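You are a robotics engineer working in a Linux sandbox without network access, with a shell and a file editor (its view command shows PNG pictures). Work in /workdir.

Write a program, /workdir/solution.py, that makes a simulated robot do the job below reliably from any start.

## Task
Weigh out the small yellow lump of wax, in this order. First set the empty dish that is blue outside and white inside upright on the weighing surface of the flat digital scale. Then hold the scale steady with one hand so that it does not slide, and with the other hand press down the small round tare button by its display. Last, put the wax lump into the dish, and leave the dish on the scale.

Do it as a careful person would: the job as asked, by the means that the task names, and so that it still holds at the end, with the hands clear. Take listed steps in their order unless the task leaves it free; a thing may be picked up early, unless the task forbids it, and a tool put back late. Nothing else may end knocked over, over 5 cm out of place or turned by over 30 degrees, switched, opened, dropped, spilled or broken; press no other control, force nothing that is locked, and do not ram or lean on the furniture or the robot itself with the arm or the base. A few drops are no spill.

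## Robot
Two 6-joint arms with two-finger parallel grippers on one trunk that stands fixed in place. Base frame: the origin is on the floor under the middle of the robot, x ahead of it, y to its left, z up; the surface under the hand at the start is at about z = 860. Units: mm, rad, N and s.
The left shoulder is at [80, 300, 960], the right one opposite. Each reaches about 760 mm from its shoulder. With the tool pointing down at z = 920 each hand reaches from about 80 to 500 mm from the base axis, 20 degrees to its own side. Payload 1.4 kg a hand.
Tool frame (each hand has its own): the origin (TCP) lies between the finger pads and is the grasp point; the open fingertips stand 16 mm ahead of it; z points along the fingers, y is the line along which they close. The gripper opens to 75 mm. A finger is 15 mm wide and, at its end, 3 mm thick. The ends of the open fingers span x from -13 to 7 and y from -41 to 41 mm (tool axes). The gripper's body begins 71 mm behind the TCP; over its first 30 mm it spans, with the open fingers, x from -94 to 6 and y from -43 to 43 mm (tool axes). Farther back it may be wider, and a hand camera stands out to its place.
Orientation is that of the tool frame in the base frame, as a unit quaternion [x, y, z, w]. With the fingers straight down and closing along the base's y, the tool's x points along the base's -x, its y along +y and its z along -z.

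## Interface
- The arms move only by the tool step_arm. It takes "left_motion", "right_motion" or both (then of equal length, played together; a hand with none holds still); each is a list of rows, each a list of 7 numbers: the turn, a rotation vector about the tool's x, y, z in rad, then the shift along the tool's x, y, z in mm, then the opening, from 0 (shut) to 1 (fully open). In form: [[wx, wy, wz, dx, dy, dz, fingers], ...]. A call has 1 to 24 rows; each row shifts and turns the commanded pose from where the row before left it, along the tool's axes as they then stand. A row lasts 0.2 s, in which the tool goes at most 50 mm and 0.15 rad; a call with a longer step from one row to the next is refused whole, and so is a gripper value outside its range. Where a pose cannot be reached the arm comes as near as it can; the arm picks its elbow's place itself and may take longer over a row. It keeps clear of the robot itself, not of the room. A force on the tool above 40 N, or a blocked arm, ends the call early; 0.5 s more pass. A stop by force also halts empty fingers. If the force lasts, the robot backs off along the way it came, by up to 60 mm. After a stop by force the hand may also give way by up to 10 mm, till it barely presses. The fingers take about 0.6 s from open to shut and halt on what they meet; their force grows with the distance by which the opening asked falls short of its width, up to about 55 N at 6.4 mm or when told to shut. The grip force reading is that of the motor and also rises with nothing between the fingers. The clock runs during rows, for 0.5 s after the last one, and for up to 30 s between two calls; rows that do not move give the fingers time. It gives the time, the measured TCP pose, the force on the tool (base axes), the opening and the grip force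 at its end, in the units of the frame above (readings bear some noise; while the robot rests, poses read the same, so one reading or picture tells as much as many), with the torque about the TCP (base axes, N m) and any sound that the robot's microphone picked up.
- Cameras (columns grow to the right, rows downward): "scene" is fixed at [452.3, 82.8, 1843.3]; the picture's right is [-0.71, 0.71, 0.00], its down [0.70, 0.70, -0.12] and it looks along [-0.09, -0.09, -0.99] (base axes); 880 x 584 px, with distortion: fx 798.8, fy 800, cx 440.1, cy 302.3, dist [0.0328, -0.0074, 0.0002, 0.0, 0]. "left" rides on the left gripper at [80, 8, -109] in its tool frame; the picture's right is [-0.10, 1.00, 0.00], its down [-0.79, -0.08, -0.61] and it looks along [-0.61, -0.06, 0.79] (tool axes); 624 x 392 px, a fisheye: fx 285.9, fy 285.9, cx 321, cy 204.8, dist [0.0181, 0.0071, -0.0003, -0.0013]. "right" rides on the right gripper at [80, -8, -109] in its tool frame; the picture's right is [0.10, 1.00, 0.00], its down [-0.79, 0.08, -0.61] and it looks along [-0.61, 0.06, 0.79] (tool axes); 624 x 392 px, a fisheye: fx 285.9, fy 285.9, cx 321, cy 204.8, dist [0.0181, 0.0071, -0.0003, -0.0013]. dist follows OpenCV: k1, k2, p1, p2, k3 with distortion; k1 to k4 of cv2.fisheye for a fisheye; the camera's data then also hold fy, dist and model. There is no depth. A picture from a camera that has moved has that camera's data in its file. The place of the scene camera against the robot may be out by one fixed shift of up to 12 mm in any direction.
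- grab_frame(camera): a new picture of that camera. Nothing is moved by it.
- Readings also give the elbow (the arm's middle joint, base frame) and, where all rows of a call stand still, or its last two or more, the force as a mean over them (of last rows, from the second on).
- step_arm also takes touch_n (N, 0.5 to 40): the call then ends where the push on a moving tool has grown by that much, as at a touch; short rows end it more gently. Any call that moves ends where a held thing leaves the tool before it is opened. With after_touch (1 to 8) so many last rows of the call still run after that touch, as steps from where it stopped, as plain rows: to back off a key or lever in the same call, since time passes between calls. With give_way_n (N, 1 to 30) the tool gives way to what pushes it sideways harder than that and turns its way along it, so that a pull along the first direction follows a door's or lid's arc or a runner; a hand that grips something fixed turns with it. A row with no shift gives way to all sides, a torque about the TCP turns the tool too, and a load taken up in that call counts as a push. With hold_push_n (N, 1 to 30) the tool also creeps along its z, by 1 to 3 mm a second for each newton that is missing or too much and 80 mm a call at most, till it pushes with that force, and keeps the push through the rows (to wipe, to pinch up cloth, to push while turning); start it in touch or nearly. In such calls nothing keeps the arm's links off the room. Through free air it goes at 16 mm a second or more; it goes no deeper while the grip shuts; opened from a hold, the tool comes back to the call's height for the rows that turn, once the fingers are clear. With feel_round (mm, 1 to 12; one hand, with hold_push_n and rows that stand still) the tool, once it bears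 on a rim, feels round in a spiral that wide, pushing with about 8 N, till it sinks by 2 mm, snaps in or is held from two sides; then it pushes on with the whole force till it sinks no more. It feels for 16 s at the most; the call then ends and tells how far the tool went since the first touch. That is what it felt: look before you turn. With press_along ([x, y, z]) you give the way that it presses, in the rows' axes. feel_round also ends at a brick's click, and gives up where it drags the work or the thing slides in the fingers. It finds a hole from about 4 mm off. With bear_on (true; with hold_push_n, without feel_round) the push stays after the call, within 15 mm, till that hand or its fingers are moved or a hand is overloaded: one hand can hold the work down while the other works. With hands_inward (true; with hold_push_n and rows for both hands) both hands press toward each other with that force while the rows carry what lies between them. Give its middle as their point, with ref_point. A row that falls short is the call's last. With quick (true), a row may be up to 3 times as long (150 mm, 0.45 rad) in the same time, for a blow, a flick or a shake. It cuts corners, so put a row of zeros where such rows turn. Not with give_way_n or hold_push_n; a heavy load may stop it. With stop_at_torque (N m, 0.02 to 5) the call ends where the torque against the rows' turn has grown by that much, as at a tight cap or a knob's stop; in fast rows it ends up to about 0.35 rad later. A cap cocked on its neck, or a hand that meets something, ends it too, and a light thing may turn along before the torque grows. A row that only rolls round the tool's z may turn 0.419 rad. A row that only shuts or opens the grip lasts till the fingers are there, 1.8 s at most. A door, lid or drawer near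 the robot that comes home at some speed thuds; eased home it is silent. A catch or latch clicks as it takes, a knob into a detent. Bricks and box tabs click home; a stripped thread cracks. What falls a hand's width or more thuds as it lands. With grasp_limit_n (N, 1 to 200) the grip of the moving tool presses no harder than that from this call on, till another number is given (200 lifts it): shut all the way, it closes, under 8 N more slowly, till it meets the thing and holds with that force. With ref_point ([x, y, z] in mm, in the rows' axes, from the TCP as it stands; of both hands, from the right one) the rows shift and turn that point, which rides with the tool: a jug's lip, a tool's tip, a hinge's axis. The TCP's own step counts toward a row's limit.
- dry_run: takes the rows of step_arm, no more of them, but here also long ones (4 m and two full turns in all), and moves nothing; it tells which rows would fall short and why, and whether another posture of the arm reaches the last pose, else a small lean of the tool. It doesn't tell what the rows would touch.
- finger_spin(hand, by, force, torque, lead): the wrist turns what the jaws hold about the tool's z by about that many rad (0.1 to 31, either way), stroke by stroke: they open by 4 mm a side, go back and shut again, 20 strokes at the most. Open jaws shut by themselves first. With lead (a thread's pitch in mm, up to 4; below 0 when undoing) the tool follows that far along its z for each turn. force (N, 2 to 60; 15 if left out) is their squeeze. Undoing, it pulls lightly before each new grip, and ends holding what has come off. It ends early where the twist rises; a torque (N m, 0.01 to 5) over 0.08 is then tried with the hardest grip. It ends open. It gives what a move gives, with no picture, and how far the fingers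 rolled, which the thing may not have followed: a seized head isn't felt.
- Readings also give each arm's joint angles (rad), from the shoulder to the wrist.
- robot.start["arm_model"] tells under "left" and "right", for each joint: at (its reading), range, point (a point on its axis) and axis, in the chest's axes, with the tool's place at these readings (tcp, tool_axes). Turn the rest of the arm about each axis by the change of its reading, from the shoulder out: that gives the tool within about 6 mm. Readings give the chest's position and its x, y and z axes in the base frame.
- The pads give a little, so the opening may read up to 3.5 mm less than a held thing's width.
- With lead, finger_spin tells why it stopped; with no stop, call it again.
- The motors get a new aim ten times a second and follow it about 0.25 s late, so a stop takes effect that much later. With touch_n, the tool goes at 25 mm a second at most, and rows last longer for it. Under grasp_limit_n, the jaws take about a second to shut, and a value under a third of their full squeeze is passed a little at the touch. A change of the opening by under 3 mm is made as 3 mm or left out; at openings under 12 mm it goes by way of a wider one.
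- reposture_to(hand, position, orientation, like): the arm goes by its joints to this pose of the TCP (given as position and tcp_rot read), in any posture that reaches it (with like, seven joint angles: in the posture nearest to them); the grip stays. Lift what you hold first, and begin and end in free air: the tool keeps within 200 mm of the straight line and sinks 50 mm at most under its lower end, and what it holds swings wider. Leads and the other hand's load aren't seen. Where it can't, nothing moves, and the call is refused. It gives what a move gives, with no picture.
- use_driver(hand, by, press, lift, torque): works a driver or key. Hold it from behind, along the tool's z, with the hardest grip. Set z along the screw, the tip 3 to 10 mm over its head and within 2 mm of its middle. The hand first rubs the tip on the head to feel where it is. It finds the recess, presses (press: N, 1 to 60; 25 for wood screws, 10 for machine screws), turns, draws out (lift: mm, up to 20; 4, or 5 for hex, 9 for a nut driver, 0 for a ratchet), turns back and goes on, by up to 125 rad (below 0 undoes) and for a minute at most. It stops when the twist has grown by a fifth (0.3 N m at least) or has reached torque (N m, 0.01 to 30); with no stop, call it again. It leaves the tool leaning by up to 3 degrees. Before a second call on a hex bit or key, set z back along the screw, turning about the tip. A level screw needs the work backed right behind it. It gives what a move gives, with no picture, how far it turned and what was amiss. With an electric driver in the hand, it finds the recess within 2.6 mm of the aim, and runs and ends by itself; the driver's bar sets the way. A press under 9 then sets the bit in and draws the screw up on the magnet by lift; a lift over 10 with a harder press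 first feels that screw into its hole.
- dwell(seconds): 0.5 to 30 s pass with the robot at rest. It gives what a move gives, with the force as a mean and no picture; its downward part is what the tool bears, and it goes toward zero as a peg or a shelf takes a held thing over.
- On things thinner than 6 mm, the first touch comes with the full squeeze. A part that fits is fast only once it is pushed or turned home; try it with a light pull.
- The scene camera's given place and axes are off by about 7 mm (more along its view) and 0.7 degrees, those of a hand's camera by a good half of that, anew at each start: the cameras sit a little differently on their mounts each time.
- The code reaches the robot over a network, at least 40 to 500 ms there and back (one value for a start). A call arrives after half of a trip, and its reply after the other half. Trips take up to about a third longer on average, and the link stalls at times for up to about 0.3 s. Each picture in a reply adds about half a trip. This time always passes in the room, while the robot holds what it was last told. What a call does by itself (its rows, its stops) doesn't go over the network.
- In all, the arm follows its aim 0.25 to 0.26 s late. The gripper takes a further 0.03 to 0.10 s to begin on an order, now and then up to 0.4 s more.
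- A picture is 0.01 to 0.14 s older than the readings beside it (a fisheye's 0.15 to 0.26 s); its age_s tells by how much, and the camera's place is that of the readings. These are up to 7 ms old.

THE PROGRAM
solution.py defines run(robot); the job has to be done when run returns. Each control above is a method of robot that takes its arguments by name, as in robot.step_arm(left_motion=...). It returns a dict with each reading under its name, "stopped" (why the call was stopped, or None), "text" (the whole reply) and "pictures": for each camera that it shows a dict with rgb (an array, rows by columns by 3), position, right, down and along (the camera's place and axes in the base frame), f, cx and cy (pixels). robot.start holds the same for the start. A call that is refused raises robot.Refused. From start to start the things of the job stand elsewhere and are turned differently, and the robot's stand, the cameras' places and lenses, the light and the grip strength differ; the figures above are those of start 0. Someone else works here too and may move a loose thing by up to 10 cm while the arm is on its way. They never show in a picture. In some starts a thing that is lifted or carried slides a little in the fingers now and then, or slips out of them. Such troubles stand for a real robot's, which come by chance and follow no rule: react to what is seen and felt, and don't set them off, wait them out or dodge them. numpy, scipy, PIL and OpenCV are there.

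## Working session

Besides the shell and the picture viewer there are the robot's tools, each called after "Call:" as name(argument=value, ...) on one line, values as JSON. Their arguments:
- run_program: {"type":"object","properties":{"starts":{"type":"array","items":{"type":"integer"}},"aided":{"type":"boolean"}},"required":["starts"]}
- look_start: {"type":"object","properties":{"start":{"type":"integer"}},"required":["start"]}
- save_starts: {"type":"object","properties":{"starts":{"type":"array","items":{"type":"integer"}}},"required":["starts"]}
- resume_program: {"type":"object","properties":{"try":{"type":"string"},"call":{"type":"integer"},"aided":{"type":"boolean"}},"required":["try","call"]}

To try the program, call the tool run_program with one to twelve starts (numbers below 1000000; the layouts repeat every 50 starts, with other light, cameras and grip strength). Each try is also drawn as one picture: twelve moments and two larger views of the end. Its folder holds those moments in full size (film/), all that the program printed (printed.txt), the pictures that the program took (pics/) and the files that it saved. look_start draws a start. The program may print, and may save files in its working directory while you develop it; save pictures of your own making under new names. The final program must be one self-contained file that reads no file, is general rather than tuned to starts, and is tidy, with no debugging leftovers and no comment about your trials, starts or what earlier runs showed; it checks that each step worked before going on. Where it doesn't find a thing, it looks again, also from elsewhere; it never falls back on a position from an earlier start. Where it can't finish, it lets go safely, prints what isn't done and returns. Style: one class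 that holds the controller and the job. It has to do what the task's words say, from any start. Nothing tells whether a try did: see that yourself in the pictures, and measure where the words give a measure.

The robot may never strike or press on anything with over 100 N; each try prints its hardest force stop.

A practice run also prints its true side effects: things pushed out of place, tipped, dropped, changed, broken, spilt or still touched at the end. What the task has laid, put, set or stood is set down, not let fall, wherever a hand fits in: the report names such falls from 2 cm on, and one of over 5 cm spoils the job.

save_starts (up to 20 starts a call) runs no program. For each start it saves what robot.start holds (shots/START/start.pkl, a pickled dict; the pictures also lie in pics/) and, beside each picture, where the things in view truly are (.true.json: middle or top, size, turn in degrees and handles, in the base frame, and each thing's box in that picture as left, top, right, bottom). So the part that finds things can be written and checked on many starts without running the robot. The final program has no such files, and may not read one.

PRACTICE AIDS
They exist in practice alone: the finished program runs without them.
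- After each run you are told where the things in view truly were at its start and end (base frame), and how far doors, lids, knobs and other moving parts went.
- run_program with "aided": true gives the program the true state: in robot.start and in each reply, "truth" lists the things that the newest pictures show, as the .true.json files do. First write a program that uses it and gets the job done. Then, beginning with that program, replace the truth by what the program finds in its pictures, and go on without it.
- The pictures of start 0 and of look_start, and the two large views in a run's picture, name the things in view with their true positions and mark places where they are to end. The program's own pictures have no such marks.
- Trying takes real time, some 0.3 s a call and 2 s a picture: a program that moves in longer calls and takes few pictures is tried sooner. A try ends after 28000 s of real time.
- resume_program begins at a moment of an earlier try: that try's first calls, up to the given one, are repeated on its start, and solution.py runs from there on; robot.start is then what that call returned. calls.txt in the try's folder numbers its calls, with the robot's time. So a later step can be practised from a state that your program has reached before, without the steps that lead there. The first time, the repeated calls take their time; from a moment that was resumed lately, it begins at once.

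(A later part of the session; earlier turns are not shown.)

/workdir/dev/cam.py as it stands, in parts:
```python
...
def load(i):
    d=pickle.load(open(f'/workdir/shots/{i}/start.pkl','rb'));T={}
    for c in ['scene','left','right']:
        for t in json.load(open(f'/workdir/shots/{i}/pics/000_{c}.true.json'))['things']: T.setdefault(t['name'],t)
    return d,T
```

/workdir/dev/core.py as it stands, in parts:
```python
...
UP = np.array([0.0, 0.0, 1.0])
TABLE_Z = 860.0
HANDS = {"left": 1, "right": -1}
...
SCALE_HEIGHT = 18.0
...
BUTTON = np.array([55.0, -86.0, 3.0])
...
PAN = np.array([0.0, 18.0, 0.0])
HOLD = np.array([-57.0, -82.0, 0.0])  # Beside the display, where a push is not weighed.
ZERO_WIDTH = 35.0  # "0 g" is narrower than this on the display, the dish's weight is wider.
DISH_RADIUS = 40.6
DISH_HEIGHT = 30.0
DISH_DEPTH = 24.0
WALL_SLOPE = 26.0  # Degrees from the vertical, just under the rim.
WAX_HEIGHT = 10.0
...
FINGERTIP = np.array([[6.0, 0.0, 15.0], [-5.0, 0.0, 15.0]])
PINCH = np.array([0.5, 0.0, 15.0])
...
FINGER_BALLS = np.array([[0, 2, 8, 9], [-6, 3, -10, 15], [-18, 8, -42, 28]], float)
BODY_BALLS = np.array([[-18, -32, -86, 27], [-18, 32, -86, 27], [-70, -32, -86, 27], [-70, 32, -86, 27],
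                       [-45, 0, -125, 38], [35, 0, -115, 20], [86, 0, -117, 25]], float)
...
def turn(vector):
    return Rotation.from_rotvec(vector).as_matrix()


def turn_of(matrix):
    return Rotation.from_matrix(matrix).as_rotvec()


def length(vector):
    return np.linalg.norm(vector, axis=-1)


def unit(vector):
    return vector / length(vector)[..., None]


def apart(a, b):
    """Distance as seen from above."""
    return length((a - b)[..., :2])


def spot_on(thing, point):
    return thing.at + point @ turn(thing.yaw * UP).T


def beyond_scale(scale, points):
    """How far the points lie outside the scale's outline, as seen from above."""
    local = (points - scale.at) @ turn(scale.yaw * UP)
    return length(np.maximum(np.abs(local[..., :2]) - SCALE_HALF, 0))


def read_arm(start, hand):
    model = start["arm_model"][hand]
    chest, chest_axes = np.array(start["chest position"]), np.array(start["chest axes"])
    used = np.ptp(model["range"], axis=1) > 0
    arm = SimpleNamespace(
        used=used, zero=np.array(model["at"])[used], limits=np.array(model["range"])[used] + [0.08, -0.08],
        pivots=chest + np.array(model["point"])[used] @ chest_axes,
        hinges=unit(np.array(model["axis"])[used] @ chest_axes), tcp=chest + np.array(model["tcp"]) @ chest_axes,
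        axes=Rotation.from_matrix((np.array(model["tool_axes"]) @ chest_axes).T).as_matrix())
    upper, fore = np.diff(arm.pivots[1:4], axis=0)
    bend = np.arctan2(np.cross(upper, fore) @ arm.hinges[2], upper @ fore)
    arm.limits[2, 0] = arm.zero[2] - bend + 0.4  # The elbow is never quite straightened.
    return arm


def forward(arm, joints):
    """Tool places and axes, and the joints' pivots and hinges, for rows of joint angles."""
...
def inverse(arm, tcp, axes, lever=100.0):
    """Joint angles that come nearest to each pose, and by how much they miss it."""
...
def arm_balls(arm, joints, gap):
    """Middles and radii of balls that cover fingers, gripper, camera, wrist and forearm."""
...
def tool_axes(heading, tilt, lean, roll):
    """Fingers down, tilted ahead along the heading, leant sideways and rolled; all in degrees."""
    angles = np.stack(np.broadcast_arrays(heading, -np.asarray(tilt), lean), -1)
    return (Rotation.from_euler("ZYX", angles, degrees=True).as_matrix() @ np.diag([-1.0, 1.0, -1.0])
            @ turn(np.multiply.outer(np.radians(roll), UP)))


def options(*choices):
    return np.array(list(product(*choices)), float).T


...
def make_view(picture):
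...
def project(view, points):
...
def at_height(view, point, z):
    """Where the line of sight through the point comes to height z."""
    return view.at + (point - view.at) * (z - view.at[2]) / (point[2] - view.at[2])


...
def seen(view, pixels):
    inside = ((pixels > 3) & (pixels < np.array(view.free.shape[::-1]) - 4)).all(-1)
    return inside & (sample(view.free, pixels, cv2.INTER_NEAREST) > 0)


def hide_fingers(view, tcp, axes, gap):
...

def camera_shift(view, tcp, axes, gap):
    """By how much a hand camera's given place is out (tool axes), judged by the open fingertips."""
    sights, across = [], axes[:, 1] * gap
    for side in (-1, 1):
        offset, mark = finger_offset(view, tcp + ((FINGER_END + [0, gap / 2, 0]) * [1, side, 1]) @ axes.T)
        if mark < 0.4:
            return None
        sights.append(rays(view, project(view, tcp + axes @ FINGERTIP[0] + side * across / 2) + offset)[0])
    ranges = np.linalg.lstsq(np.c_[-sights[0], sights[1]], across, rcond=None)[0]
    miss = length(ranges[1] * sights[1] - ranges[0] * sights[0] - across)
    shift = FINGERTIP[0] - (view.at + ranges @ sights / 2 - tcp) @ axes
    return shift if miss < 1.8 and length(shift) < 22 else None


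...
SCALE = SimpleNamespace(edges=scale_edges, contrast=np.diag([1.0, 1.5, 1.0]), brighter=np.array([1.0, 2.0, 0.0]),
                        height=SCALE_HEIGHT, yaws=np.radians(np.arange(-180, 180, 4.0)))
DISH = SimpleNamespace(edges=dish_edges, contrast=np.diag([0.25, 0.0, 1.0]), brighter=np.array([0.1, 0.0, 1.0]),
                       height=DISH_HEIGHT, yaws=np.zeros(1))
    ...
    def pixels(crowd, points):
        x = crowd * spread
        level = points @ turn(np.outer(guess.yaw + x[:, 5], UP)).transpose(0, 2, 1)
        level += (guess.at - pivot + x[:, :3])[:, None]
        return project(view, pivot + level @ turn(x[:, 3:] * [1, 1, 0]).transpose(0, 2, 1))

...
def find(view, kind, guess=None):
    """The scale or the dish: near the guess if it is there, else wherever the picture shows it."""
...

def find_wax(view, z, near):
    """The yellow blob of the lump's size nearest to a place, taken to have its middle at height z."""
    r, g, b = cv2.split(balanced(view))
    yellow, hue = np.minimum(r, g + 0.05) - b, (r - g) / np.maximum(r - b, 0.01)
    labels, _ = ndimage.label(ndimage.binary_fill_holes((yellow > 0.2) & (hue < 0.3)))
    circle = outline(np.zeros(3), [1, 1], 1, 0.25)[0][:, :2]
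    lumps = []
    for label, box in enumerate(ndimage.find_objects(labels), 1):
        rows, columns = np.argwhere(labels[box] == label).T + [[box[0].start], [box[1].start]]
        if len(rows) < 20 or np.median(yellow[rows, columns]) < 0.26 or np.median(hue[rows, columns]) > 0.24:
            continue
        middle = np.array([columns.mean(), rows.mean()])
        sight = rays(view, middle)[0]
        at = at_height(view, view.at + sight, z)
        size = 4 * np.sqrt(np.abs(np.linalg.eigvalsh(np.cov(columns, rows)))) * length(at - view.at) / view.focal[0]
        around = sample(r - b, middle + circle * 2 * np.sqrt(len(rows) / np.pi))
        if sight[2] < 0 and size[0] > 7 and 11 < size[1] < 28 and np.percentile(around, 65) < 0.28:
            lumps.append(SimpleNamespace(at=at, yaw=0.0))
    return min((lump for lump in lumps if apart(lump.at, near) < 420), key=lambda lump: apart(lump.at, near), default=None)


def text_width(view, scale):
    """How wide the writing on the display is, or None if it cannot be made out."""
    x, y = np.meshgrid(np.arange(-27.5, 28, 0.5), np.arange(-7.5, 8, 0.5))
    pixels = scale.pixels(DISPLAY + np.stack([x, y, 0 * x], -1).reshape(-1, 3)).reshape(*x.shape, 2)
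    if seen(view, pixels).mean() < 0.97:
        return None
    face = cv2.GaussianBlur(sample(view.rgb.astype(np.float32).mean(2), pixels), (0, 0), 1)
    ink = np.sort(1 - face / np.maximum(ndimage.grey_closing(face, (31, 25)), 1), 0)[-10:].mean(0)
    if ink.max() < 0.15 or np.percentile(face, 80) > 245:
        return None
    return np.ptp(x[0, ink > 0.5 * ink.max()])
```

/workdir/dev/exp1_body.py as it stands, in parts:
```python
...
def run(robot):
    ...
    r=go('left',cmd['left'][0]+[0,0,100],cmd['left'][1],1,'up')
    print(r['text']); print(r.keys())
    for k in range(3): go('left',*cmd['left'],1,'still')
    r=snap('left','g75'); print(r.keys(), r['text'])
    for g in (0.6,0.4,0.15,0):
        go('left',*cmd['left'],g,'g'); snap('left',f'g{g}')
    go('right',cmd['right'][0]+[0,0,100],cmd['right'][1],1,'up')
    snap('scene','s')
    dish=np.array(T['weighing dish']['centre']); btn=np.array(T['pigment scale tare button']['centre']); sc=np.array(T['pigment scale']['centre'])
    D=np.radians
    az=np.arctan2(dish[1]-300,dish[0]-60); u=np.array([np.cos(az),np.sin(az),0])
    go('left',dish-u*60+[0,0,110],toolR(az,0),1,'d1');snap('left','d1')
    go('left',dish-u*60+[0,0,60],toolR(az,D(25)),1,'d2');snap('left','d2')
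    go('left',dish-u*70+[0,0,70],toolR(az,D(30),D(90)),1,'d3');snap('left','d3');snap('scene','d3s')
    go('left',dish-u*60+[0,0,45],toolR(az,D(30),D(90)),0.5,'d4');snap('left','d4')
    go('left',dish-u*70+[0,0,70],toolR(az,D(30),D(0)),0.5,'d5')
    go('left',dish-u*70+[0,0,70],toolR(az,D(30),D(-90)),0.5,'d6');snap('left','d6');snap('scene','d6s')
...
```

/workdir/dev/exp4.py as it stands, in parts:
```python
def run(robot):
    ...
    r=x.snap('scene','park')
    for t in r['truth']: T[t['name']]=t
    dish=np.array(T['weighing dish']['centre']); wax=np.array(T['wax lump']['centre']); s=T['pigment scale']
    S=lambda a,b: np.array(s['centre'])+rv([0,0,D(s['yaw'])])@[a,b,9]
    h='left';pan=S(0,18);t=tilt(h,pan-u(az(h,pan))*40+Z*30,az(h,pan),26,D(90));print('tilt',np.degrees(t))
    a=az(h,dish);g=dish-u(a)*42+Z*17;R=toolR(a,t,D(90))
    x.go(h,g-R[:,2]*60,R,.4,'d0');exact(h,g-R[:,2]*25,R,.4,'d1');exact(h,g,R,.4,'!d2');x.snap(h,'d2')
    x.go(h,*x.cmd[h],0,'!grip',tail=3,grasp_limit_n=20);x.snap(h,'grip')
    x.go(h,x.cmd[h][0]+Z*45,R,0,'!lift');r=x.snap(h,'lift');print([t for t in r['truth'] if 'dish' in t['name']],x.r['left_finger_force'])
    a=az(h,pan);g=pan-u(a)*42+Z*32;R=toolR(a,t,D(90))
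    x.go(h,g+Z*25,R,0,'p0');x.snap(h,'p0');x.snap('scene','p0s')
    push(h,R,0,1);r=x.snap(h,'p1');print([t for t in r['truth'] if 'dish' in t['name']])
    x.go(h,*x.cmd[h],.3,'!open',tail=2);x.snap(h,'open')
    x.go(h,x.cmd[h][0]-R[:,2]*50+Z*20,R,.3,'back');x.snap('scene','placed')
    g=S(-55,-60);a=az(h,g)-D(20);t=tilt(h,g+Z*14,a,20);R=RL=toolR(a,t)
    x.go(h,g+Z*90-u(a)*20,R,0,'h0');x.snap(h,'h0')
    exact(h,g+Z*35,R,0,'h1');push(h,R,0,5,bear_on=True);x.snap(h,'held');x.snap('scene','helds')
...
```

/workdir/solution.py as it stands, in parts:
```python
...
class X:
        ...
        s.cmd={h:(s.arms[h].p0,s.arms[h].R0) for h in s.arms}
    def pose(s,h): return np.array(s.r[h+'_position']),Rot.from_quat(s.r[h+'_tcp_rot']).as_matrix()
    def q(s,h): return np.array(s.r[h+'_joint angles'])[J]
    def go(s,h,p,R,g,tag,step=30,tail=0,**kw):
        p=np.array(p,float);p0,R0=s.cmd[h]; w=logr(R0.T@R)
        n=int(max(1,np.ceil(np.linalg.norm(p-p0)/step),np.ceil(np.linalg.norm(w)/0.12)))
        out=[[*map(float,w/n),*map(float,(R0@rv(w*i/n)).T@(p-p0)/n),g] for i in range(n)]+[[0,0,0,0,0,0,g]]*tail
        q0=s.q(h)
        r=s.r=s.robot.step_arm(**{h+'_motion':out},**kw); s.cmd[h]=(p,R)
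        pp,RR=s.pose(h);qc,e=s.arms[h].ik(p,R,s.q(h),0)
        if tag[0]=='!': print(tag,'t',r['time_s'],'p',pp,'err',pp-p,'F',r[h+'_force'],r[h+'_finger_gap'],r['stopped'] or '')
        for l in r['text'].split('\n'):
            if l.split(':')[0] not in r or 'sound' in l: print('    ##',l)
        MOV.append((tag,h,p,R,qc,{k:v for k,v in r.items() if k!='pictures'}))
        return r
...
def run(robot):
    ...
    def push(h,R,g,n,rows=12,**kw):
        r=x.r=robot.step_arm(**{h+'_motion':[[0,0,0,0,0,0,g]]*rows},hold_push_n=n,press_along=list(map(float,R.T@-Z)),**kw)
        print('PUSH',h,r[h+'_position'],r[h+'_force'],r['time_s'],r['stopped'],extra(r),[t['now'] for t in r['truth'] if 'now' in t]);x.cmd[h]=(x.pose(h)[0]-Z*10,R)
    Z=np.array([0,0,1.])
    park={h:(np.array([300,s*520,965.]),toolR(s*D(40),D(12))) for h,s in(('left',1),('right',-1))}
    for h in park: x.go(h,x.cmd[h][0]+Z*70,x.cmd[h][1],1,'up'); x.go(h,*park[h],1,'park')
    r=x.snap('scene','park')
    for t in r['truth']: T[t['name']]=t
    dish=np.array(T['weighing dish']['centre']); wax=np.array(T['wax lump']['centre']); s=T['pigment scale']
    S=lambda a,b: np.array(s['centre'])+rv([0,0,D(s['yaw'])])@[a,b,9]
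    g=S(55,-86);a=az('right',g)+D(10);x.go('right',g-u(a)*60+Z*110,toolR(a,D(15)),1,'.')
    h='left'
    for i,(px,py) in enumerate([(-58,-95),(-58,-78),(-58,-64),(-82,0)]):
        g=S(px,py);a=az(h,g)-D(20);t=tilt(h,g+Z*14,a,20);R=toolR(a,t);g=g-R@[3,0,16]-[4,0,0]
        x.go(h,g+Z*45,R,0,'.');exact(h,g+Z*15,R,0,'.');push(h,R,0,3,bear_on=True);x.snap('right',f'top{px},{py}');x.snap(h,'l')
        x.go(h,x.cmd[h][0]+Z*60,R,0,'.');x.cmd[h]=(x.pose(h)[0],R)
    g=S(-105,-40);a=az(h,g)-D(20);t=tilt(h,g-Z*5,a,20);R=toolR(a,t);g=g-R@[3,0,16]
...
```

View /workdir/viz/a.png

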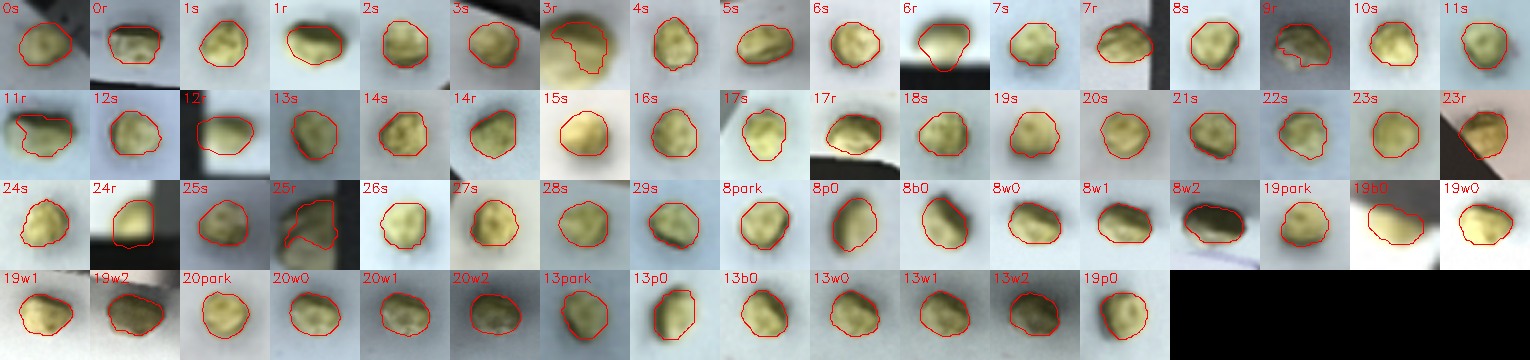

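```bash
cd /workdir; cat > dev/job.py <<'E'


# ---------------------------------------------------------------- the robot

class Weigher:
    """Moves both arms and does the job. A step that goes wrong raises RuntimeError and is tried anew."""

    def __init__(self, robot):
        self.robot = robot
        self.reading = robot.start
        self.arms = {hand: read_arm(robot.start, hand) for hand in HANDS}
        self.opening = dict.fromkeys(HANDS, 1.0)
        self.shift = dict.fromkeys(HANDS)
        self.taken_from = dict.fromkeys(HANDS)
        self.scale = self.dish = self.wax = self.text = None
        for hand in HANDS:
            self.hand_view(hand, robot.start["pictures"][hand])

    # Readings and moves

    def pose(self, hand):
        return (np.array(self.reading[f"{hand}_position"], float),
                Rotation.from_quat(self.reading[f"{hand}_tcp_rot"]).as_matrix())

    def gap(self, hand):
        return self.reading[f"{hand}_finger_gap"]

    def fingertip(self, hand):
        tcp, axes = self.pose(hand)
        return tcp + axes @ FINGERTIP[0]

    def play(self, hand, rows, **settings):
        rows = [[*map(float, row), self.opening[hand]] for row in rows]
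        for first in range(0, len(rows), 24):
            self.reading = self.robot.step_arm(**{f"{hand}_motion": rows[first:first + 24]}, **settings)
            if self.reading["stopped"]:
                raise RuntimeError(f"the {hand} hand was stopped ({self.reading['stopped']})")

    def grip(self, hand, gap, **settings):
        self.opening[hand] = min(gap / 75, 1.0)
        self.play(hand, np.zeros((4, 6)), **settings)

    def move(self, hand, tcp, axes=None, within=12.0, pace=30.0):
        """Go straight to a pose, and make up for the soft joints until the readings are near it."""
        arm = self.arms[hand]
        axes = self.pose(hand)[1] if axes is None else axes
        for _ in range(5):
            here, turned = self.pose(hand)
            twist = turn_of(turned.T @ axes)
            count = int(max(length(tcp - here) / pace, length(twist) / 0.1) * 1.4) + 2
            share = (1 - np.cos(np.arange(1, count + 1)[:, None] * np.pi / count)) / 2
            joints, _ = inverse(arm, here + share * (tcp - here), turned @ turn(share * twist), lever=40.0)
            places, frames = forward(arm, joints)[:2]
            back = np.concatenate([[turned], frames[:-1]]).transpose(0, 2, 1)
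            turns = turn_of(back @ frames)
            shifts = (back @ np.diff(places, axis=0, prepend=[here])[..., None])[..., 0]
            turns *= 0.14 / np.maximum(length(turns), 0.14)[:, None]
            shifts *= 48 / np.maximum(length(shifts), 48)[:, None]
            self.play(hand, np.vstack([np.c_[turns, shifts], np.zeros(6)]))
            if length(self.pose(hand)[0] - places[-1]) < within:
                break
        if length(self.pose(hand)[0] - tcp) > within + 12:
            raise RuntimeError(f"the {hand} hand does not get to its place")

    def rise(self, hand, height, within=6.0):
        self.move(hand, self.pose(hand)[0] + height * UP, within=within, pace=15.0)

    def bear_down(self, hand, force, expected, **settings):
        """Sink straight down onto what lies about the expected way below, and push on it."""
        start, axes = self.pose(hand)
        self.play(hand, np.zeros((10 + int(expected / 3), 6)), hold_push_n=force,
                  press_along=[float(part) for part in -UP @ axes], **settings)
        sunk = start[2] - self.pose(hand)[0][2]
        if sunk > expected + 22:
            raise RuntimeError(f"the {hand} hand found nothing under it")

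    def park(self, hand):
        """Lift the hand clear and take it to its side of the table, out of the scene camera's way."""
        tcp, axes = self.pose(hand)
        side = np.array([300.0, 520.0 * HANDS[hand], TABLE_Z + 105])
        if apart(tcp, side) > 30:
            if tcp[2] < TABLE_Z + 85:
                self.move(hand, tcp + (TABLE_Z + 95 - tcp[2]) * (UP + axes[:, 2] / axes[2, 2]) / 2)
            self.move(hand, side, tool_axes(40 * HANDS[hand], 12, 0, 0))

    # Choosing postures

    def heading(self, hand, spot):
        x, y, _ = spot - self.arms[hand].pivots[0]
        return np.degrees(np.arctan2(y, x))

    def room(self, balls, radii):
        """Free space round each ball: to the table, and to the scale and the dish."""
        z = balls[..., 2]
        things = np.full(z.shape, np.inf)
        if self.scale:
            things = np.hypot(beyond_scale(self.scale, balls), np.maximum(z - TABLE_Z - SCALE_HEIGHT, 0))
        if self.dish:
            over = np.maximum(z - self.dish.at[2], 0)
            things = np.minimum(things, np.hypot(np.maximum(apart(balls, self.dish.at) - DISH_RADIUS, 0), over))
        return z - TABLE_Z - radii, things - radii

    def postures(self, hand, tcp, axes, gap=0.0, cost=0.0, free_fingers=False):
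        """Rate poses: within reach with some to spare, upright, with a steep view and room for the hand."""
        arm = self.arms[hand]
        joints, miss = inverse(arm, tcp, axes)
        _, spare = inverse(arm, tcp + 15 * UP + 8 * unit((tcp - arm.pivots[0]) * [1, 1, 0]), axes)
        balls, radii = arm_balls(arm, joints, gap)
        table, things = self.room(balls, radii)
        fingers = 2 * len(FINGER_BALLS)
        room = np.c_[table[:, fingers:], things[:, 0 if free_fingers else fingers:]]
        slant = np.degrees(np.arccos(np.clip(-axes[:, 2, 2], -1, 1)))
        sight = np.degrees(np.arccos(np.clip(axes[:, 2] @ unit(BODY_BALLS[-1, :3] - FINGERTIP[0]), -1, 1)))
        cost = (cost + 20 * miss + 4 * spare + np.maximum(slant - 15, 0) + 0.6 * np.maximum(sight - 30, 0)
                + 3 * np.maximum(22 - room.min(1), 0) + 4 * np.abs(joints - arm.zero)[:, 4:].sum(1))
        return [SimpleNamespace(tcp=tcp[i], axes=axes[i], balls=balls[i], radii=radii, cost=cost[i])
                for i in np.argsort(cost)]

    def rim_posture(self, hand, rim, slack=(0,)):
        """One finger inside the dish's near wall and one outside; the dish may stand nearer by the slack."""
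        swing, tilt, nearer = options(range(-30, 31, 10), np.arange(WALL_SLOPE, 47, 2), slack)
        heading = self.heading(hand, rim) + swing
        ahead = turn(np.outer(np.radians(heading), UP))[:, :, 0]
        tcp = rim - ahead * (DISH_RADIUS - 1 + nearer[:, None]) - 2 * UP
        return self.postures(hand, tcp, tool_axes(heading, tilt, 0, 90 * HANDS[hand]), 25, 0.25 * nearer + 0.1 * abs(swing))[0]

    def pinch_posture(self, hand, ground, gap):
        """Both fingertips on the ground, on either side of a place."""
        swing, tilt = options(range(-90, 91, 10), range(0, 47, 3))
        axes = tool_axes(self.heading(hand, ground) + swing, tilt, 0, 0)
        tcp = ground - (axes @ PINCH) * [1, 1, 0] - (axes @ FINGERTIP[0]) * UP
        return self.postures(hand, tcp, axes, gap, free_fingers=True)[0]

    def poke_postures(self, hand, spot):
        """The shut fingers' lowest edge on a place."""
        tilt, lean, roll = options(range(10, 46, 5), range(-30, 31, 10), range(-90, 91, 30))
        axes = tool_axes(self.heading(hand, spot), tilt, lean, roll)
        front = np.clip(0.5 - 2.5 * axes[:, 2, :1], 0, 1)
        edge = FINGERTIP[1] + front * (FINGERTIP[0] - FINGERTIP[1])
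        return self.postures(hand, spot - (axes @ edge[..., None])[..., 0], axes)

    def two_hand_postures(self, holder, presser):
        """Postures for holding the scale and pressing its button that keep the hands well apart."""
        holds = self.poke_postures(holder, spot_on(self.scale, HOLD))[:120]
        presses = self.poke_postures(presser, spot_on(self.scale, BUTTON))[:120]
        others = np.array([[press.balls + rise * UP for rise in (0, 30, 60)] for press in presses])
        pairs = []
        for hold in holds:
            between = length(others[..., None, :] - hold.balls) - hold.radii - hold.radii[:, None]
            crowding = 4 * np.maximum(40 - between.min((1, 2, 3)), 0)
            costs = 0.7 * hold.cost + crowding + [press.cost for press in presses]
            pairs.append((costs.min(), hold, presses[costs.argmin()]))
        return min(pairs, key=lambda pair: pair[0])[1:]

    # Looking

    def hand_view(self, hand, picture):
        view = make_view(picture)
        tcp, axes = self.pose(hand)
        if self.shift[hand] is None and self.gap(hand) > 40:
            self.shift[hand] = camera_shift(view, tcp, axes, self.gap(hand))
        if self.shift[hand] is not None:
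            view.at += axes @ self.shift[hand]
        hide_fingers(view, tcp, axes, self.gap(hand))
        view.tip = self.fingertip(hand)
        return view

    def look(self, camera):
        picture = self.robot.grab_frame(camera=camera)["pictures"][camera]
        view = self.hand_view(camera, picture) if camera in HANDS else make_view(picture)
        for hand in HANDS.keys() - {camera}:
            arm = self.arms[hand]
            balls, radii = arm_balls(arm, np.array([self.reading[f"{hand}_joint angles"]])[:, arm.used], self.gap(hand))
            for ball, radius in zip(balls[0], radii):
                if (ball - view.at) @ view.axes[:, 2] > 0:
                    size = radius * view.focal[0] / max(length(ball - view.at), radius)
                    cv2.circle(view.free, tuple(int(p) for p in project(view, ball)), int(size), 0, -1)
        return view

    def views(self):
        """A picture from the scene camera, then ones from the hands, held over several places."""
        yield self.look("scene")
        spots = [self.scale.at[:2]] if self.scale else []
        for x, y in spots + [(520, 170), (520, -270), (560, -30), (680, 200), (660, -300), (430, 330), (430, -430)]:
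            hand = "left" if y > 0 else "right"
            above = np.array([x - 60, y + 30 * HANDS[hand], TABLE_Z + 130])
            posture = self.poke_postures(hand, above)[0]
            self.grip(hand, 75)
            self.move(hand, posture.tcp, posture.axes)
            view = self.look(hand)
            self.park(hand)
            yield view

    def support(self, view, point, height):
        """The height of what a thing so high, seen at this point, stands on: the scale or the table."""
        glass = TABLE_Z + SCALE_HEIGHT
        return glass if self.scale and beyond_scale(self.scale, at_height(view, point, glass + height)) == 0 else TABLE_Z

    def see_wax(self, view):
        wax = find_wax(view, TABLE_Z + 20, self.scale.at if self.scale else np.array([550.0, -100.0, TABLE_Z]))
        if wax:
            wax.in_dish = self.dish and apart(at_height(view, wax.at, self.dish.at[2]), self.dish.at) < DISH_RADIUS - 4
            wax.ground = self.dish.at[2] - DISH_DEPTH if wax.in_dish else self.support(view, wax.at, WAX_HEIGHT / 2)
            wax.at = at_height(view, wax.at, wax.ground + WAX_HEIGHT / 2)
        return wax

    def survey(self, *wanted):
        """Find everything afresh, looking from more places until the wanted things have been seen."""
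        self.scale = self.dish = self.wax = self.text = None
        for view in self.views():
            scale = find(view, SCALE)
            if scale:
                scale.at = at_height(view, scale.at, TABLE_Z + SCALE_HEIGHT)
                self.scale, self.text = scale, text_width(view, scale) or self.text
            dish = find(view, DISH)
            if dish:
                dish.at = at_height(view, dish.at, self.support(view, dish.at, DISH_HEIGHT) + DISH_HEIGHT)
                self.dish = dish
            self.wax = self.see_wax(view) or self.wax
            missing = [name for name in wanted if getattr(self, name) is None]
            if not missing:
                return
        raise RuntimeError(f"cannot see the {' or the '.join(missing)}")

    def locate(self, hand, kind, guess):
        thing = find(self.look(hand), kind, guess)
        if thing is None:
            raise RuntimeError(f"the {hand} hand cannot see the {'scale' if kind is SCALE else 'dish'}")
        return thing

    def locate_wax(self, hand, guess, z):
        wax = find_wax(self.look(hand), z, guess.at)
        if wax is None or apart(wax.at, guess.at) > 160:
            raise RuntimeError(f"the {hand} hand cannot see the wax")
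        return wax

    def close_in(self, hand, thing, plan, locate, heights, pace=30.0):
        """Hover over a thing and look, then again from lower down; gives the thing and the posture for it."""
        for height in heights:
            posture = plan(thing)
            hover = posture.tcp + height * posture.axes[:, 2] / posture.axes[2, 2]
            here = self.pose(hand)[0]
            if apart(here, hover) > 60 and here[2] > hover[2] + 20 and height != heights[0]:
                self.move(hand, hover + (here[2] - hover[2]) * UP, posture.axes, pace=pace)
            self.move(hand, hover, posture.axes, within=8.0, pace=pace)
            before, thing = thing, locate(thing)
        if apart(thing.at, before.at) > 30:
            raise RuntimeError("a thing was moved as the hand came near")
        posture.tcp = posture.tcp + thing.at - before.at
        return thing, posture

    # Handling

    def check_hold(self, hand, name, thinnest, thickest):
        if not thinnest < self.gap(hand) < thickest:
            raise RuntimeError(f"the {name} is not in the {hand} hand")

    def carry(self, hand, tcp, axes):
        """Go in short stages, which keeps the low load at its height."""
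        here, turned = self.pose(hand)
        for share in np.linspace(0, 1, int(apart(here, tcp) / 90) + 2)[1:]:
            self.move(hand, here + share * (tcp - here), turned @ turn(share * turn_of(turned.T @ axes)), pace=18.0)

    def set_down(self, hand, drop):
        self.bear_down(hand, 1, drop)
        self.grip(hand, self.gap(hand) + 15)
        self.taken_from[hand] = None
        tcp, axes = self.pose(hand)
        self.move(hand, tcp + 45 * (UP + axes[:, 2] / axes[2, 2]) / 2, pace=12.0)

    def withdraw(self):
        """Put back whatever is still held, and take both hands away."""
        for hand in sorted(HANDS, key=lambda hand: -self.pose(hand)[0][2]):
            if self.taken_from[hand] and self.gap(hand) > 1:
                tcp, axes = self.taken_from[hand]
                height = max(self.pose(hand)[0][2] - tcp[2], 10)
                self.carry(hand, tcp + height * UP, axes)
                self.set_down(hand, height)
            self.taken_from[hand] = None
            self.park(hand)

    # The job

    def place_dish(self):
        def onto_pan(scale):
            return self.rim_posture(hand, spot_on(scale, PAN) + DISH_HEIGHT * UP, slack=(0, 10, 20))

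        hand = min(HANDS, key=lambda hand: self.rim_posture(hand, self.dish.at).cost
                   + self.rim_posture(hand, spot_on(self.scale, PAN) + DISH_HEIGHT * UP, slack=(20,)).cost)
        self.grip(hand, 28)
        dish, posture = self.close_in(hand, self.dish, lambda dish: self.rim_posture(hand, dish.at),
                                      lambda dish: self.locate(hand, DISH, dish), (75, 32))
        self.move(hand, posture.tcp - 22 * posture.axes[:, 2], posture.axes, within=3.0)
        self.move(hand, posture.tcp, posture.axes, within=3.0, pace=8.0)
        self.grip(hand, 0, grasp_limit_n=25)
        self.check_hold(hand, "dish", 1, 14)
        self.taken_from[hand] = self.pose(hand)

        lift = TABLE_Z + SCALE_HEIGHT + DISH_HEIGHT + 20 - self.dish.at[2]
        self.rise(hand, lift, within=4.0)
        self.check_hold(hand, "dish", 1, 14)
        height = self.pose(hand)[0][2]
        scale = self.scale
        for _ in range(3):
            posture = onto_pan(scale)
            self.carry(hand, np.r_[posture.tcp[:2], height], posture.axes)
            self.check_hold(hand, "dish", 1, 14)
            before, scale = scale, self.locate(hand, SCALE, scale)
            if apart(scale.at, before.at) < 8:
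                break
        self.set_down(hand, 20)

    def dish_is_placed(self):
        return self.dish.at[2] > TABLE_Z + DISH_HEIGHT + 1 and apart(self.dish.at, spot_on(self.scale, PAN)) < 36

    def aim_at(self, hand, posture, point, heights):
        """Bring the shut fingers just over a point of the scale, in a posture planned for it."""
        offset = posture.tcp - spot_on(self.scale, point)

        def plan(scale):
            return SimpleNamespace(tcp=spot_on(scale, point) + offset, axes=posture.axes)

        self.grip(hand, 0, grasp_limit_n=25)
        scale, _ = self.close_in(hand, self.scale, plan, lambda scale: self.locate(hand, SCALE, scale), heights)
        if apart(scale.at, self.scale.at) > 55:
            raise RuntimeError("the scale was moved")
        self.move(hand, plan(scale).tcp + 9 * UP, posture.axes, within=2.5, pace=10.0)
        return scale

    def tare(self):
        holder, presser = HANDS if spot_on(self.scale, HOLD - BUTTON)[1] > self.scale.at[1] else reversed(HANDS)
        hold, press = self.two_hand_postures(holder, presser)
        self.aim_at(holder, hold, HOLD, (70, 30))
        self.bear_down(holder, 4, 9, bear_on=True)
        scale = self.aim_at(presser, press, BUTTON, (70, 28))
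        self.bear_down(presser, 5, 9)
        self.look(presser)
        self.rise(presser, 30)
        self.look(presser)

    def is_tared(self):
        return self.text < ZERO_WIDTH

    def place_wax(self):
        floor = self.dish.at - DISH_DEPTH * UP
        ground = self.wax.ground
        hand = min(HANDS, key=lambda hand: self.pinch_posture(hand, self.wax.at, 50).cost + self.pinch_posture(hand, floor, 20).cost)
        self.grip(hand, 50)
        wax, posture = self.close_in(hand, self.wax, lambda wax: self.pinch_posture(hand, np.r_[wax.at[:2], ground], 50),
                                     lambda wax: self.locate_wax(hand, wax, ground + WAX_HEIGHT / 2), (70, 30))
        self.move(hand, posture.tcp + 18 * UP, posture.axes, within=4.0)
        self.bear_down(hand, 2, 18)
        for _ in range(4):
            wax = self.locate_wax(hand, wax, self.fingertip(hand)[2] + WAX_HEIGHT / 2)
            tcp, axes = self.pose(hand)
            off = (wax.at - tcp - axes @ PINCH) * [1, 1, 0]
            if np.all(np.abs(off @ axes)[:2] < [3, 5]):
                break
            self.move(hand, tcp + 6 * UP, within=4.0)
            self.move(hand, tcp + off + 6 * UP, axes, within=2.0, pace=10.0)
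            self.bear_down(hand, 1, 6)
        self.grip(hand, 0, grasp_limit_n=8)
        self.check_hold(hand, "wax", 5, 24)
        self.taken_from[hand] = tcp, axes = self.pose(hand)

        self.rise(hand, TABLE_Z + SCALE_HEIGHT + 18 - ground, within=4.0)
        self.check_hold(hand, "wax", 5, 24)
        posture = self.pinch_posture(hand, floor, 20)
        here = self.pose(hand)[0]
        way = (here - posture.tcp) * [1, 1, 0]
        near = here - way + unit(way) * min(length(way), 85)
        self.carry(hand, near, posture.axes)
        self.rise(hand, DISH_HEIGHT)
        height = self.pose(hand)[0][2]
        dish = self.dish
        for _ in range(3):
            before, dish = dish, self.locate(hand, DISH, dish)
            posture.tcp = posture.tcp + dish.at - before.at
            self.move(hand, np.r_[posture.tcp[:2], height], posture.axes, within=4.0, pace=15.0)
            self.check_hold(hand, "wax", 5, 24)
            if apart(dish.at, before.at) < 5:
                break
        self.move(hand, posture.tcp + 12 * UP, posture.axes, within=4.0, pace=10.0)
        self.set_down(hand, 12)

    def wax_is_placed(self):
        return bool(self.wax.in_dish)

    def run(self):
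        steps = [("set the dish on the scale", self.place_dish, self.dish_is_placed, ()),
                 ("tare the scale", self.tare, self.is_tared, ("text",)),
                 ("put the wax into the dish", self.place_wax, self.wax_is_placed, ("wax",))]
        self.withdraw()
        self.survey("scale", "dish")
        for name, do, done, wanted in steps:
            for attempt in range(2):
                try:
                    do()
                except (RuntimeError, self.robot.Refused) as trouble:
                    print(f"Trouble in the step to {name}: {trouble}.")
                self.withdraw()
                self.survey("scale", "dish", *wanted)
                if done():
                    break
            else:
                print("Not done:", name)
                return
        print("Done")


def run(robot):
    Weigher(robot).run()
E
cat > dev/tail.py <<'E'


# ======== development wrapper ========
import pickle as _pickle, time as _time, traceback as _tb
_LOG = []
_F = open('trace.txt', 'w')
np.set_printoptions(precision=1, suppress=True, linewidth=220)
def _w(*a):
    print(*a, file=_F); _F.flush()
class _Spy:
    def __init__(s, robot):
        s.r = robot; s.start = robot.start; s.Refused = robot.Refused; s.n = 0; s.last = robot.start
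    def step_arm(s, **kw):
        s.n += 1
        r = s.last = s.r.step_arm(**kw)
        h = 'left' if 'left_motion' in kw else 'right'
        extra = [l for l in r['text'].split('\n') if l.split(':')[0] not in r or 'sound' in l]
        _w('      #%d t%.1f' % (s.n, r['time_s']), h[0], len(kw[h + '_motion']), {k: v for k, v in kw.items() if 'motion' not in k and k != 'press_along'} or '',
           np.array(r[h + '_position']), 'F', np.array(r[h + '_force']), 'g', r[h + '_finger_gap'], r[h + '_finger_force'], r['stopped'] or '', extra or '')
        _LOG.append(('step', s.n, kw, {k: v for k, v in r.items() if k != 'pictures'}))
        return r
    def grab_frame(s, camera):
        s.n += 1
        r = s.r.grab_frame(camera=camera)
        T = {t['name']: t for t in r.get('truth', [])}
        _w('      #%d look' % s.n, camera, [(k[-6:], T[k].get('centre'), T[k].get('tilt', T[k].get('now'))) for k in ('weighing dish', 'wax lump', 'pigment scale', 'pigment scale tare button') if k in T] or '')
        _LOG.append(('look', s.n, camera, {k: v for k, v in s.last.items() if k not in ('pictures', 'arm_model')}, r.get('truth')))
        return r
    def __getattr__(s, k): return getattr(s.r, k)
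def _short(v):
    if isinstance(v, SimpleNamespace):
        if hasattr(v, 'rgb'): return 'view'
        if hasattr(v, 'edges'): return 'SCALE' if v is SCALE else 'DISH'
        return '<' + ' '.join(f'{k}={_short(x)}' for k, x in vars(v).items() if k in ('at', 'yaw', 'mark', 'share', 'tcp', 'cost', 'axes', 'in_dish')) + '>'
    if isinstance(v, np.ndarray) and v.shape == (3, 3):
        return 'R(slant %.0f hd %.0f x%s)' % (np.degrees(np.arccos(min(1, -v[2, 2]))), np.degrees(np.arctan2(v[1, 2], v[0, 2])), v[:, 0])
    if isinstance(v, (float, np.floating)): return '%.2f' % v
    if isinstance(v, (tuple, list)): return '(' + ','.join(map(_short, v)) + ')'
    return '' if callable(v) else str(v)
def _wrap(owner, name, pre=False):
    f = owner[name] if isinstance(owner, dict) else getattr(owner, name)
    def g(*a, **k):
        shown = [x for x in a if not isinstance(x, Weigher)]
        if pre: _w(('    ' if name == 'move' else '') + name, *map(_short, shown), k or '')
        out = f(*a, **k)
        if not pre: _w('  ' + name, _short(shown[1]) if name == 'fit' else '', '->', _short(out))
        if name in ('fit', 'find_wax'): _draw(name, a, out)
        return out
    if isinstance(owner, dict): owner[name] = g
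    else: setattr(owner, name, g)
def _draw(name, a, out):
    v = a[0]
    if out is None: return
    if name == 'fit':
        uv = out.pixels(a[1].edges((v.at - out.at) @ turn(out.yaw * UP)).points)
        if v.tip is not None: _w('      tip in thing', (v.tip - out.at) @ turn(out.yaw * UP))
    else: uv = project(v, out.at[None])
    _LOG.append(('fit', _SPY[0].n, uv, getattr(out, 'share', 1)))
_SPY = []
for _n in ('fit', 'find_wax', 'text_width', 'camera_shift'): _wrap(globals(), _n)
for _n in ('rim_posture', 'pinch_posture', 'two_hand_postures'): _wrap(Weigher, _n)
for _n in ('move', 'place_dish', 'tare', 'place_wax', 'survey', 'withdraw', 'set_down', 'bear_down'): _wrap(Weigher, _n, True)
def run(robot):
    _SPY.append(_Spy(robot))
    try:
        Weigher(_SPY[0]).run()
    except Exception:
        print(_tb.format_exc()[-900:])
    _pickle.dump(_LOG, open('log.pkl', 'wb'))
E
cat > dev/mk.sh <<'E'
#!/bin/bash
cd /workdir
if [ "$1" = final ]; then cat dev/core.py dev/job.py > solution.py; else cat dev/core.py dev/job.py dev/tail.py $1 > solution.py; fi
python3 -m py_compile solution.py && wc -l solution.py
E
chmod +x dev/mk.sh; dev/mk.sh
cat > dev/t10.py <<'E'
import sys,time;sys.path.insert(0,'dev')
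exec(open('dev/core.py').read()+open('dev/job.py').read())
from cam import load
np.set_printoptions(precision=0,suppress=True,linewidth=200)
def desc(w,h,p):
    a=p.axes;q,m=inverse(w.arms[h],p.tcp[None],a[None])
    sight=np.degrees(np.arccos(a[2]@unit(BODY_BALLS[-1,:3]-FINGERTIP[0])))
    return 'c%3.0f s%2.0f v%2.0f q5%4.0f q6%4.0f'%(p.cost,np.degrees(np.arccos(-a[2,2])),sight,*np.degrees(q[0]-w.arms[h].zero)[4:])
for i in range(0,30,1):
    d,T=load(i);w=Weigher(SimpleNamespace(start=d));s=T['pigment scale']
    w.scale=SimpleNamespace(at=np.array(s['centre'])+9*UP,yaw=np.radians(s['yaw']));w.dish=SimpleNamespace(at=np.array(T['weighing dish']['centre'])+15*UP)
    t0=time.time();a=w.rim_posture('left',w.dish.at);rim=spot_on(w.scale,PAN)+30*UP;b=w.rim_posture('left',rim,(0,10,20));w.dish.at=rim;t1=time.time()
    h,p=w.two_hand_postures('left','right');t2=time.time()
    cl=(length(h.balls[:,None]-p.balls)-h.radii-h.radii[:,None]).min()
    g=np.array(T['wax lump']['centre'])-5*UP
    e=w.pinch_posture('right',g,50);f=w.pinch_posture('right',rim-24*UP,20)
    print(i,desc(w,'left',a)[:9],'|',desc(w,'left',b)[:9],'%2.0f'%(apart(b.tcp,rim)-40),'| H',desc(w,'left',h),'P',desc(w,'right',p),'cl %.0f'%cl,'| W',desc(w,'right',e),'|',desc(w,'right',f),'%.1f %.1f'%(t1-t0,t2-t1) if i==0 else '')
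E
python3 dev/t10.py
```

```text
934 solution.py
0 c 23 s26  | c 23 s26  -0 | H c  5 s14 v31 q5 -12 q6  51 P c  5 s14 v31 q5 -12 q6  51 cl 54 | W c  2 s 0 v31 q5  -0 q6 -18 | c124 s24 v55 q5  -0 q6   0 0.1 0.5
1 c 23 s26  | c 28 s26  20 | H c 17 s25 v19 q5 -22 q6  78 P c  5 s14 v31 q5 -12 q6  51 cl 56 | W c  6 s 9 v40 q5  -0 q6   0 | c124 s24 v55 q5  -0 q6   0 
2 c 23 s26  | c 27 s26  10 | H c 20 s28 v23 q5 -24 q6  79 P c 10 s14 v23 q5 -12 q6  82 cl 40 | W c  3 s 3 v34 q5  -0 q6   0 | c150 s39 v70 q5  -0 q6   0 
3 c 23 s26  | c 23 s26  -0 | H c  7 s14 v23 q5 -12 q6  82 P c  7 s14 v37 q5 -11 q6  23 cl 53 | W c  1 s 0 v31 q5   0 q6   0 | c129 s27 v58 q5   0 q6   0 
4 c 23 s26  | c 23 s26  -0 | H c  5 s14 v31 q5 -12 q6  52 P c  5 s14 v31 q5 -11 q6  52 cl 49 | W c  1 s 0 v31 q5   0 q6   0 | c130 s27 v58 q5   0 q6   0 
5 c 23 s26  | c 23 s26  -0 | H c 12 s15 v41 q5  -2 q6  56 P c  5 s14 v31 q5 -12 q6  50 cl 48 | W c  1 s 0 v31 q5  -0 q6   0 | c111 s15 v46 q5  -0 q6   0 
6 c 23 s26  | c 23 s26  -0 | H c  5 s14 v31 q5 -11 q6  51 P c  5 s14 v31 q5 -12 q6  51 cl 59 | W c 24 s24 v55 q5  -0 q6   0 | c119 s21 v52 q5  -0 q6   0 
7 c 23 s26  | c 23 s26  -0 | H c  5 s14 v31 q5 -11 q6  52 P c  5 s14 v31 q5 -11 q6  52 cl 41 | W c  1 snan v31 q5   0 q6   0 | c145 s36 v67 q5   0 q6   0 
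8 c 20 s26  | c 20 s26  -0 | H c 13 s18 v35 q5 -13 q6  93 P c 10 s18 v35 q5 -12 q6  53 cl 48 | W c 48 s39 v70 q5  -0 q6   0 | c162 s45 v76 q5  -0 q6   0 
9 c 23 s26  | c 23 s26  -0 | H c  5 s14 v31 q5 -12 q6  52 P c  5 s14 v31 q5 -12 q6  51 cl 43 | W c  1 s 0 v31 q5  -0 q6   0 | c124 s24 v55 q5  -0 q6   0 
10 c 23 s26  | c 23 s26  -0 | H c  5 s14 v31 q5 -12 q6  52 P c  5 s14 v31 q5 -12 q6  51 cl 44 | W c 21 s18 v49 q5 -17 q6 -70 | c134 s30 v61 q5  -0 q6   0 
11 c 23 s26  | c 35 s30  20 | H c 14 s22 v29 q5 -12 q6  83 P c  7 s14 v37 q5 -11 q6  24 cl 46 | W c  7 s 0 v31 q5  -0 q6  85 | c139 s33 v64 q5  -0 q6   0 
12 c 23 s26  | c 25 s26  -0 | H c 10 s18 v35 q5 -12 q6  52 P c  5 s14 v31 q5 -12 q6  51 cl 51 | W c 25 s24 v55 q5  -0 q6   0 | c119 s21 v52 q5  -0 q6   0 
13 c 23 s26  | c 23 s26  -0 | H c  5 s14 v31 q5 -11 q6  52 P c  5 s14 v31 q5 -11 q6  52 cl 42 | W c 19 s21 v52 q5  -0 q6   0 | c139 s33 v64 q5  -0 q6   0 
14 c 23 s26  | c 23 s26  -0 | H c  5 s14 v31 q5 -11 q6  52 P c  5 s14 v31 q5 -11 q6  51 cl 47 | W c  1 s 0 v31 q5   0 q6  -9 | c129 s27 v58 q5   0 q6   0 
15 c 23 s26  | c 33 s28  20 | H c 14 s22 v29 q5 -12 q6  83 P c 10 s15 v46 q5   0 q6   0 cl 46 | W c 36 s30 v61 q5   0 q6   0 | c145 s36 v67 q5   0 q6   0 
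16 c 23 s26  | c 23 s26  -0 | H c  5 s14 v31 q5 -12 q6  52 P c  5 s14 v31 q5 -12 q6  52 cl 45 | W c 10 s15 v46 q5  -0 q6   0 | c144 s33 v64 q5  -0 q6   0 
17 c 23 s26  | c 23 s26  -0 | H c  6 s14 v23 q5 -11 q6  82 P c  7 s14 v37 q5 -11 q6  24 cl 50 | W c  4 s 6 v37 q5   0 q6   0 | c139 s33 v64 q5   0 q6   0 
18 c 23 s26  | c 30 s26  20 | H c 14 s22 v29 q5 -13 q6  82 P c  7 s14 v37 q5 -11 q6  21 cl 59 | W c 24 s24 v55 q5   0 q6   0 | c109 s 6 v37 q5   0 q6   0 
19 c 23 s26  | c 23 s26  -0 | H c  7 s14 v23 q5 -12 q6  82 P c  7 s14 v37 q5 -11 q6  21 cl 55 | W c 44 s21 v52 q5   4 q6  10 | c109 s 0 v31 q5   0 q6   0 
20 c 45 s40  | c 39 s34  20 | H c 15 s22 v29 q5 -13 q6  83 P c  7 s14 v37 q5 -11 q6  24 cl 55 | W c  3 s 3 v34 q5  -0 q6   0 | c139 s33 v64 q5  -0 q6   0 
21 c 23 s26  | c 23 s26  -0 | H c  5 s14 v31 q5 -11 q6  51 P c  5 s14 v31 q5 -12 q6  50 cl 57 | W c 24 s24 v55 q5  -0 q6   0 | c111 s15 v46 q5  -0 q6   0 
22 c 23 s26  | c 23 s26  -0 | H c 10 s18 v26 q5 -12 q6  82 P c  7 s14 v37 q5 -11 q6  22 cl 48 | W c  3 s 3 v34 q5   0 q6   0 | c109 s 6 v37 q5   0 q6   0 
23 c 23 s26  | c 23 s26  -0 | H c  5 s14 v31 q5 -12 q6  51 P c  5 s14 v31 q5 -12 q6  50 cl 61 | W c  1 s 0 v31 q5  -0 q6   0 | c113 s15 v46 q5  -0 q6   0 
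24 c 23 s26  | c 23 s26  -0 | H c  5 s14 v31 q5 -11 q6  52 P c  5 s14 v31 q5 -12 q6  49 cl 55 | W c 71 s33 v64 q5 -30 q6 -62 | c110 s12 v43 q5  -0 q6   0 
25 c 23 s26  | c 23 s26  -0 | H c  6 s14 v23 q5 -11 q6  82 P c  7 s14 v37 q5 -11 q6  23 cl 52 | W c  1 s 0 v31 q5   0 q6   0 | c124 s24 v55 q5   0 q6   0 
26 c 20 s26  | c 20 s26  -0 | H c  8 s14 v31 q5 -12 q6  92 P c  5 s14 v31 q5 -12 q6  52 cl 46 | W c  3 s 0 v31 q5  -0 q6  37 | c137 s30 v61 q5  -0 q6   0 
27 c 23 s26  | c 23 s26  -0 | H c  7 s14 v23 q5 -12 q6  82 P c  7 s14 v37 q5 -12 q6  23 cl 55 | W c 15 s18 v49 q5  -0 q6   0 | c119 s21 v52 q5  -0 q6   0 
28 c 23 s26  | c 30 s26  20 | H c 17 s22 v39 q5 -12 q6  53 P c 10 s18 v26 q5 -12 q6  82 cl 40 | W c  3 s 3 v34 q5  -0 q6   0 | c162 s45 v76 q5  -0 q6   0 
29 c 23 s26  | c 23 s26  -0 | H c 10 s18 v26 q5 -12 q6  82 P c  7 s14 v37 q5 -12 q6  23 cl 48 | W c 27 s24 v55 q5  -0 q6   0 | c115 s18 v49 q5  -0 q6   0 /workdir/dev/t10.py:8: RuntimeWarning: invalid value encountered in arccos
  return 'c%3.0f s%2.0f v%2.0f q5%4.0f q6%4.0f'%(p.cost,np.degrees(np.arccos(-a[2,2])),sight,*np.degrees(q[0]-w.arms[h].zero)[4:])
```

```bash
cd /workdir; python3 - <<'E'
s=open('dev/job.py').read()
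s=s.replace('''def pinch_posture(self, hand, ground, gap):''','''def pinch_posture(self, hand, ground, gap, free_fingers=True):''')
s=s.replace("return self.postures(hand, tcp, axes, gap, free_fingers=True)[0]","return self.postures(hand, tcp, axes, gap, free_fingers=free_fingers)[0]")
s=s.replace("self.pinch_posture(hand, floor, 20)","self.pinch_posture(hand, floor, 20, False)")
open('dev/job.py','w').write(s)
E
dev/mk.sh; python3 - <<'E'
import sys;sys.path.insert(0,'dev')
exec(open('dev/core.py').read()+open('dev/job.py').read())
from cam import load
import pickle,glob
d,T=load(8);w=Weigher(SimpleNamespace(start=d))
print(open('runs/006_start8/printed.txt').read()[-1500:])
import json
B={}
for h,f in(('left','038_left'),('right',sorted(glob.glob('runs/006_start8/pics/*right.json'))[-2][-14:-5])):
    p=json.load(open(f'runs/006_start8/pics/{f}.json'));v=np.array([p[k] for k in('right','down','along')]).T
    p0=d['pictures'][h];v0=np.array([p0[k] for k in('right','down','along')]).T;t0,a0=w.pose(h)
    R=v@v0.T;axes=Rotation.from_matrix(R@a0).as_matrix();tcp=p['position']+R@(t0-p0['position'])
    q,m=inverse(w.arms[h],tcp[None],axes[None]);B[h]=arm_balls(w.arms[h],q,0);print(f,tcp,m)
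D=length(B['left'][0][0][:,None]-B['right'][0][0])-B['left'][1]-B['left'][1][:,None];print(D.min(),np.unravel_index(D.argmin(),D.shape))
E
```

```text
934 solution.py
[825.0, -248.0, 860.0], [866.0, -136.0, 862.0]], 'lies_open': 1.0}, {'name': 'blue-stained jar lid', 'centre': [905.0, 174.0, 865.0], 'size': [62.0, 61.0, 10.0], 'yaw': 90.0, 'tilt': 180, 'foot_top_z': [860.0, 870.0]}, {'name': 'ochre pigment jar', 'centre': [894.0, -78.0, 918.0], 'size': [67.0, 67.0, 116.0], 'yaw': -90.0, 'tilt': 0, 'foot_top_z': [860.0, 976.0]}, {'name': 'pigment spoon', 'centre': [800.0, 325.0, 867.0], 'size': [140.0, 29.0, 14.0], 'yaw': 5.0, 'tilt': 0, 'foot_top_z': [860.0, 874.0], 'handles': [[781.0, 323.0, 867.0]]}], 'pictures': {}}
!lup t 51.5 p [537.7  78.4 928.1] err [ -5.1   8.8 -26.6] F [-10.5, 5.9, -9.2] 0.0 
Traceback (most recent call last):
  File "solution.py", line 104, in run
    p=x.cmd[h][0];r=x.r=robot.reposture_to(hand=h,position=list(map(float,p)),orientation=list(map(float,Rot.from_matrix(R).as_quat())));print(p,r['right_position'],r['time_s'],extra(r))
                        ~~~~~~~~~~~~~~~~~~^^^^^^^^^^^^^^^^^^^^^^^^^^^^^^^^^^^^^^^^^^^^^^^^^^^^^^^^^^^^^^^^^^^^^^^^^^^^^^^^^^^^^^^^^^^^^^
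Refused: it found no way there; nothing moved

038_left [542.95125645  68.61106765 895.10301593] [1.52384776e-13]
051_right [501.70773465 -36.96163675 947.76927831] [3.22711761]
12.841836398689765 (np.int64(8), np.int64(9))
```

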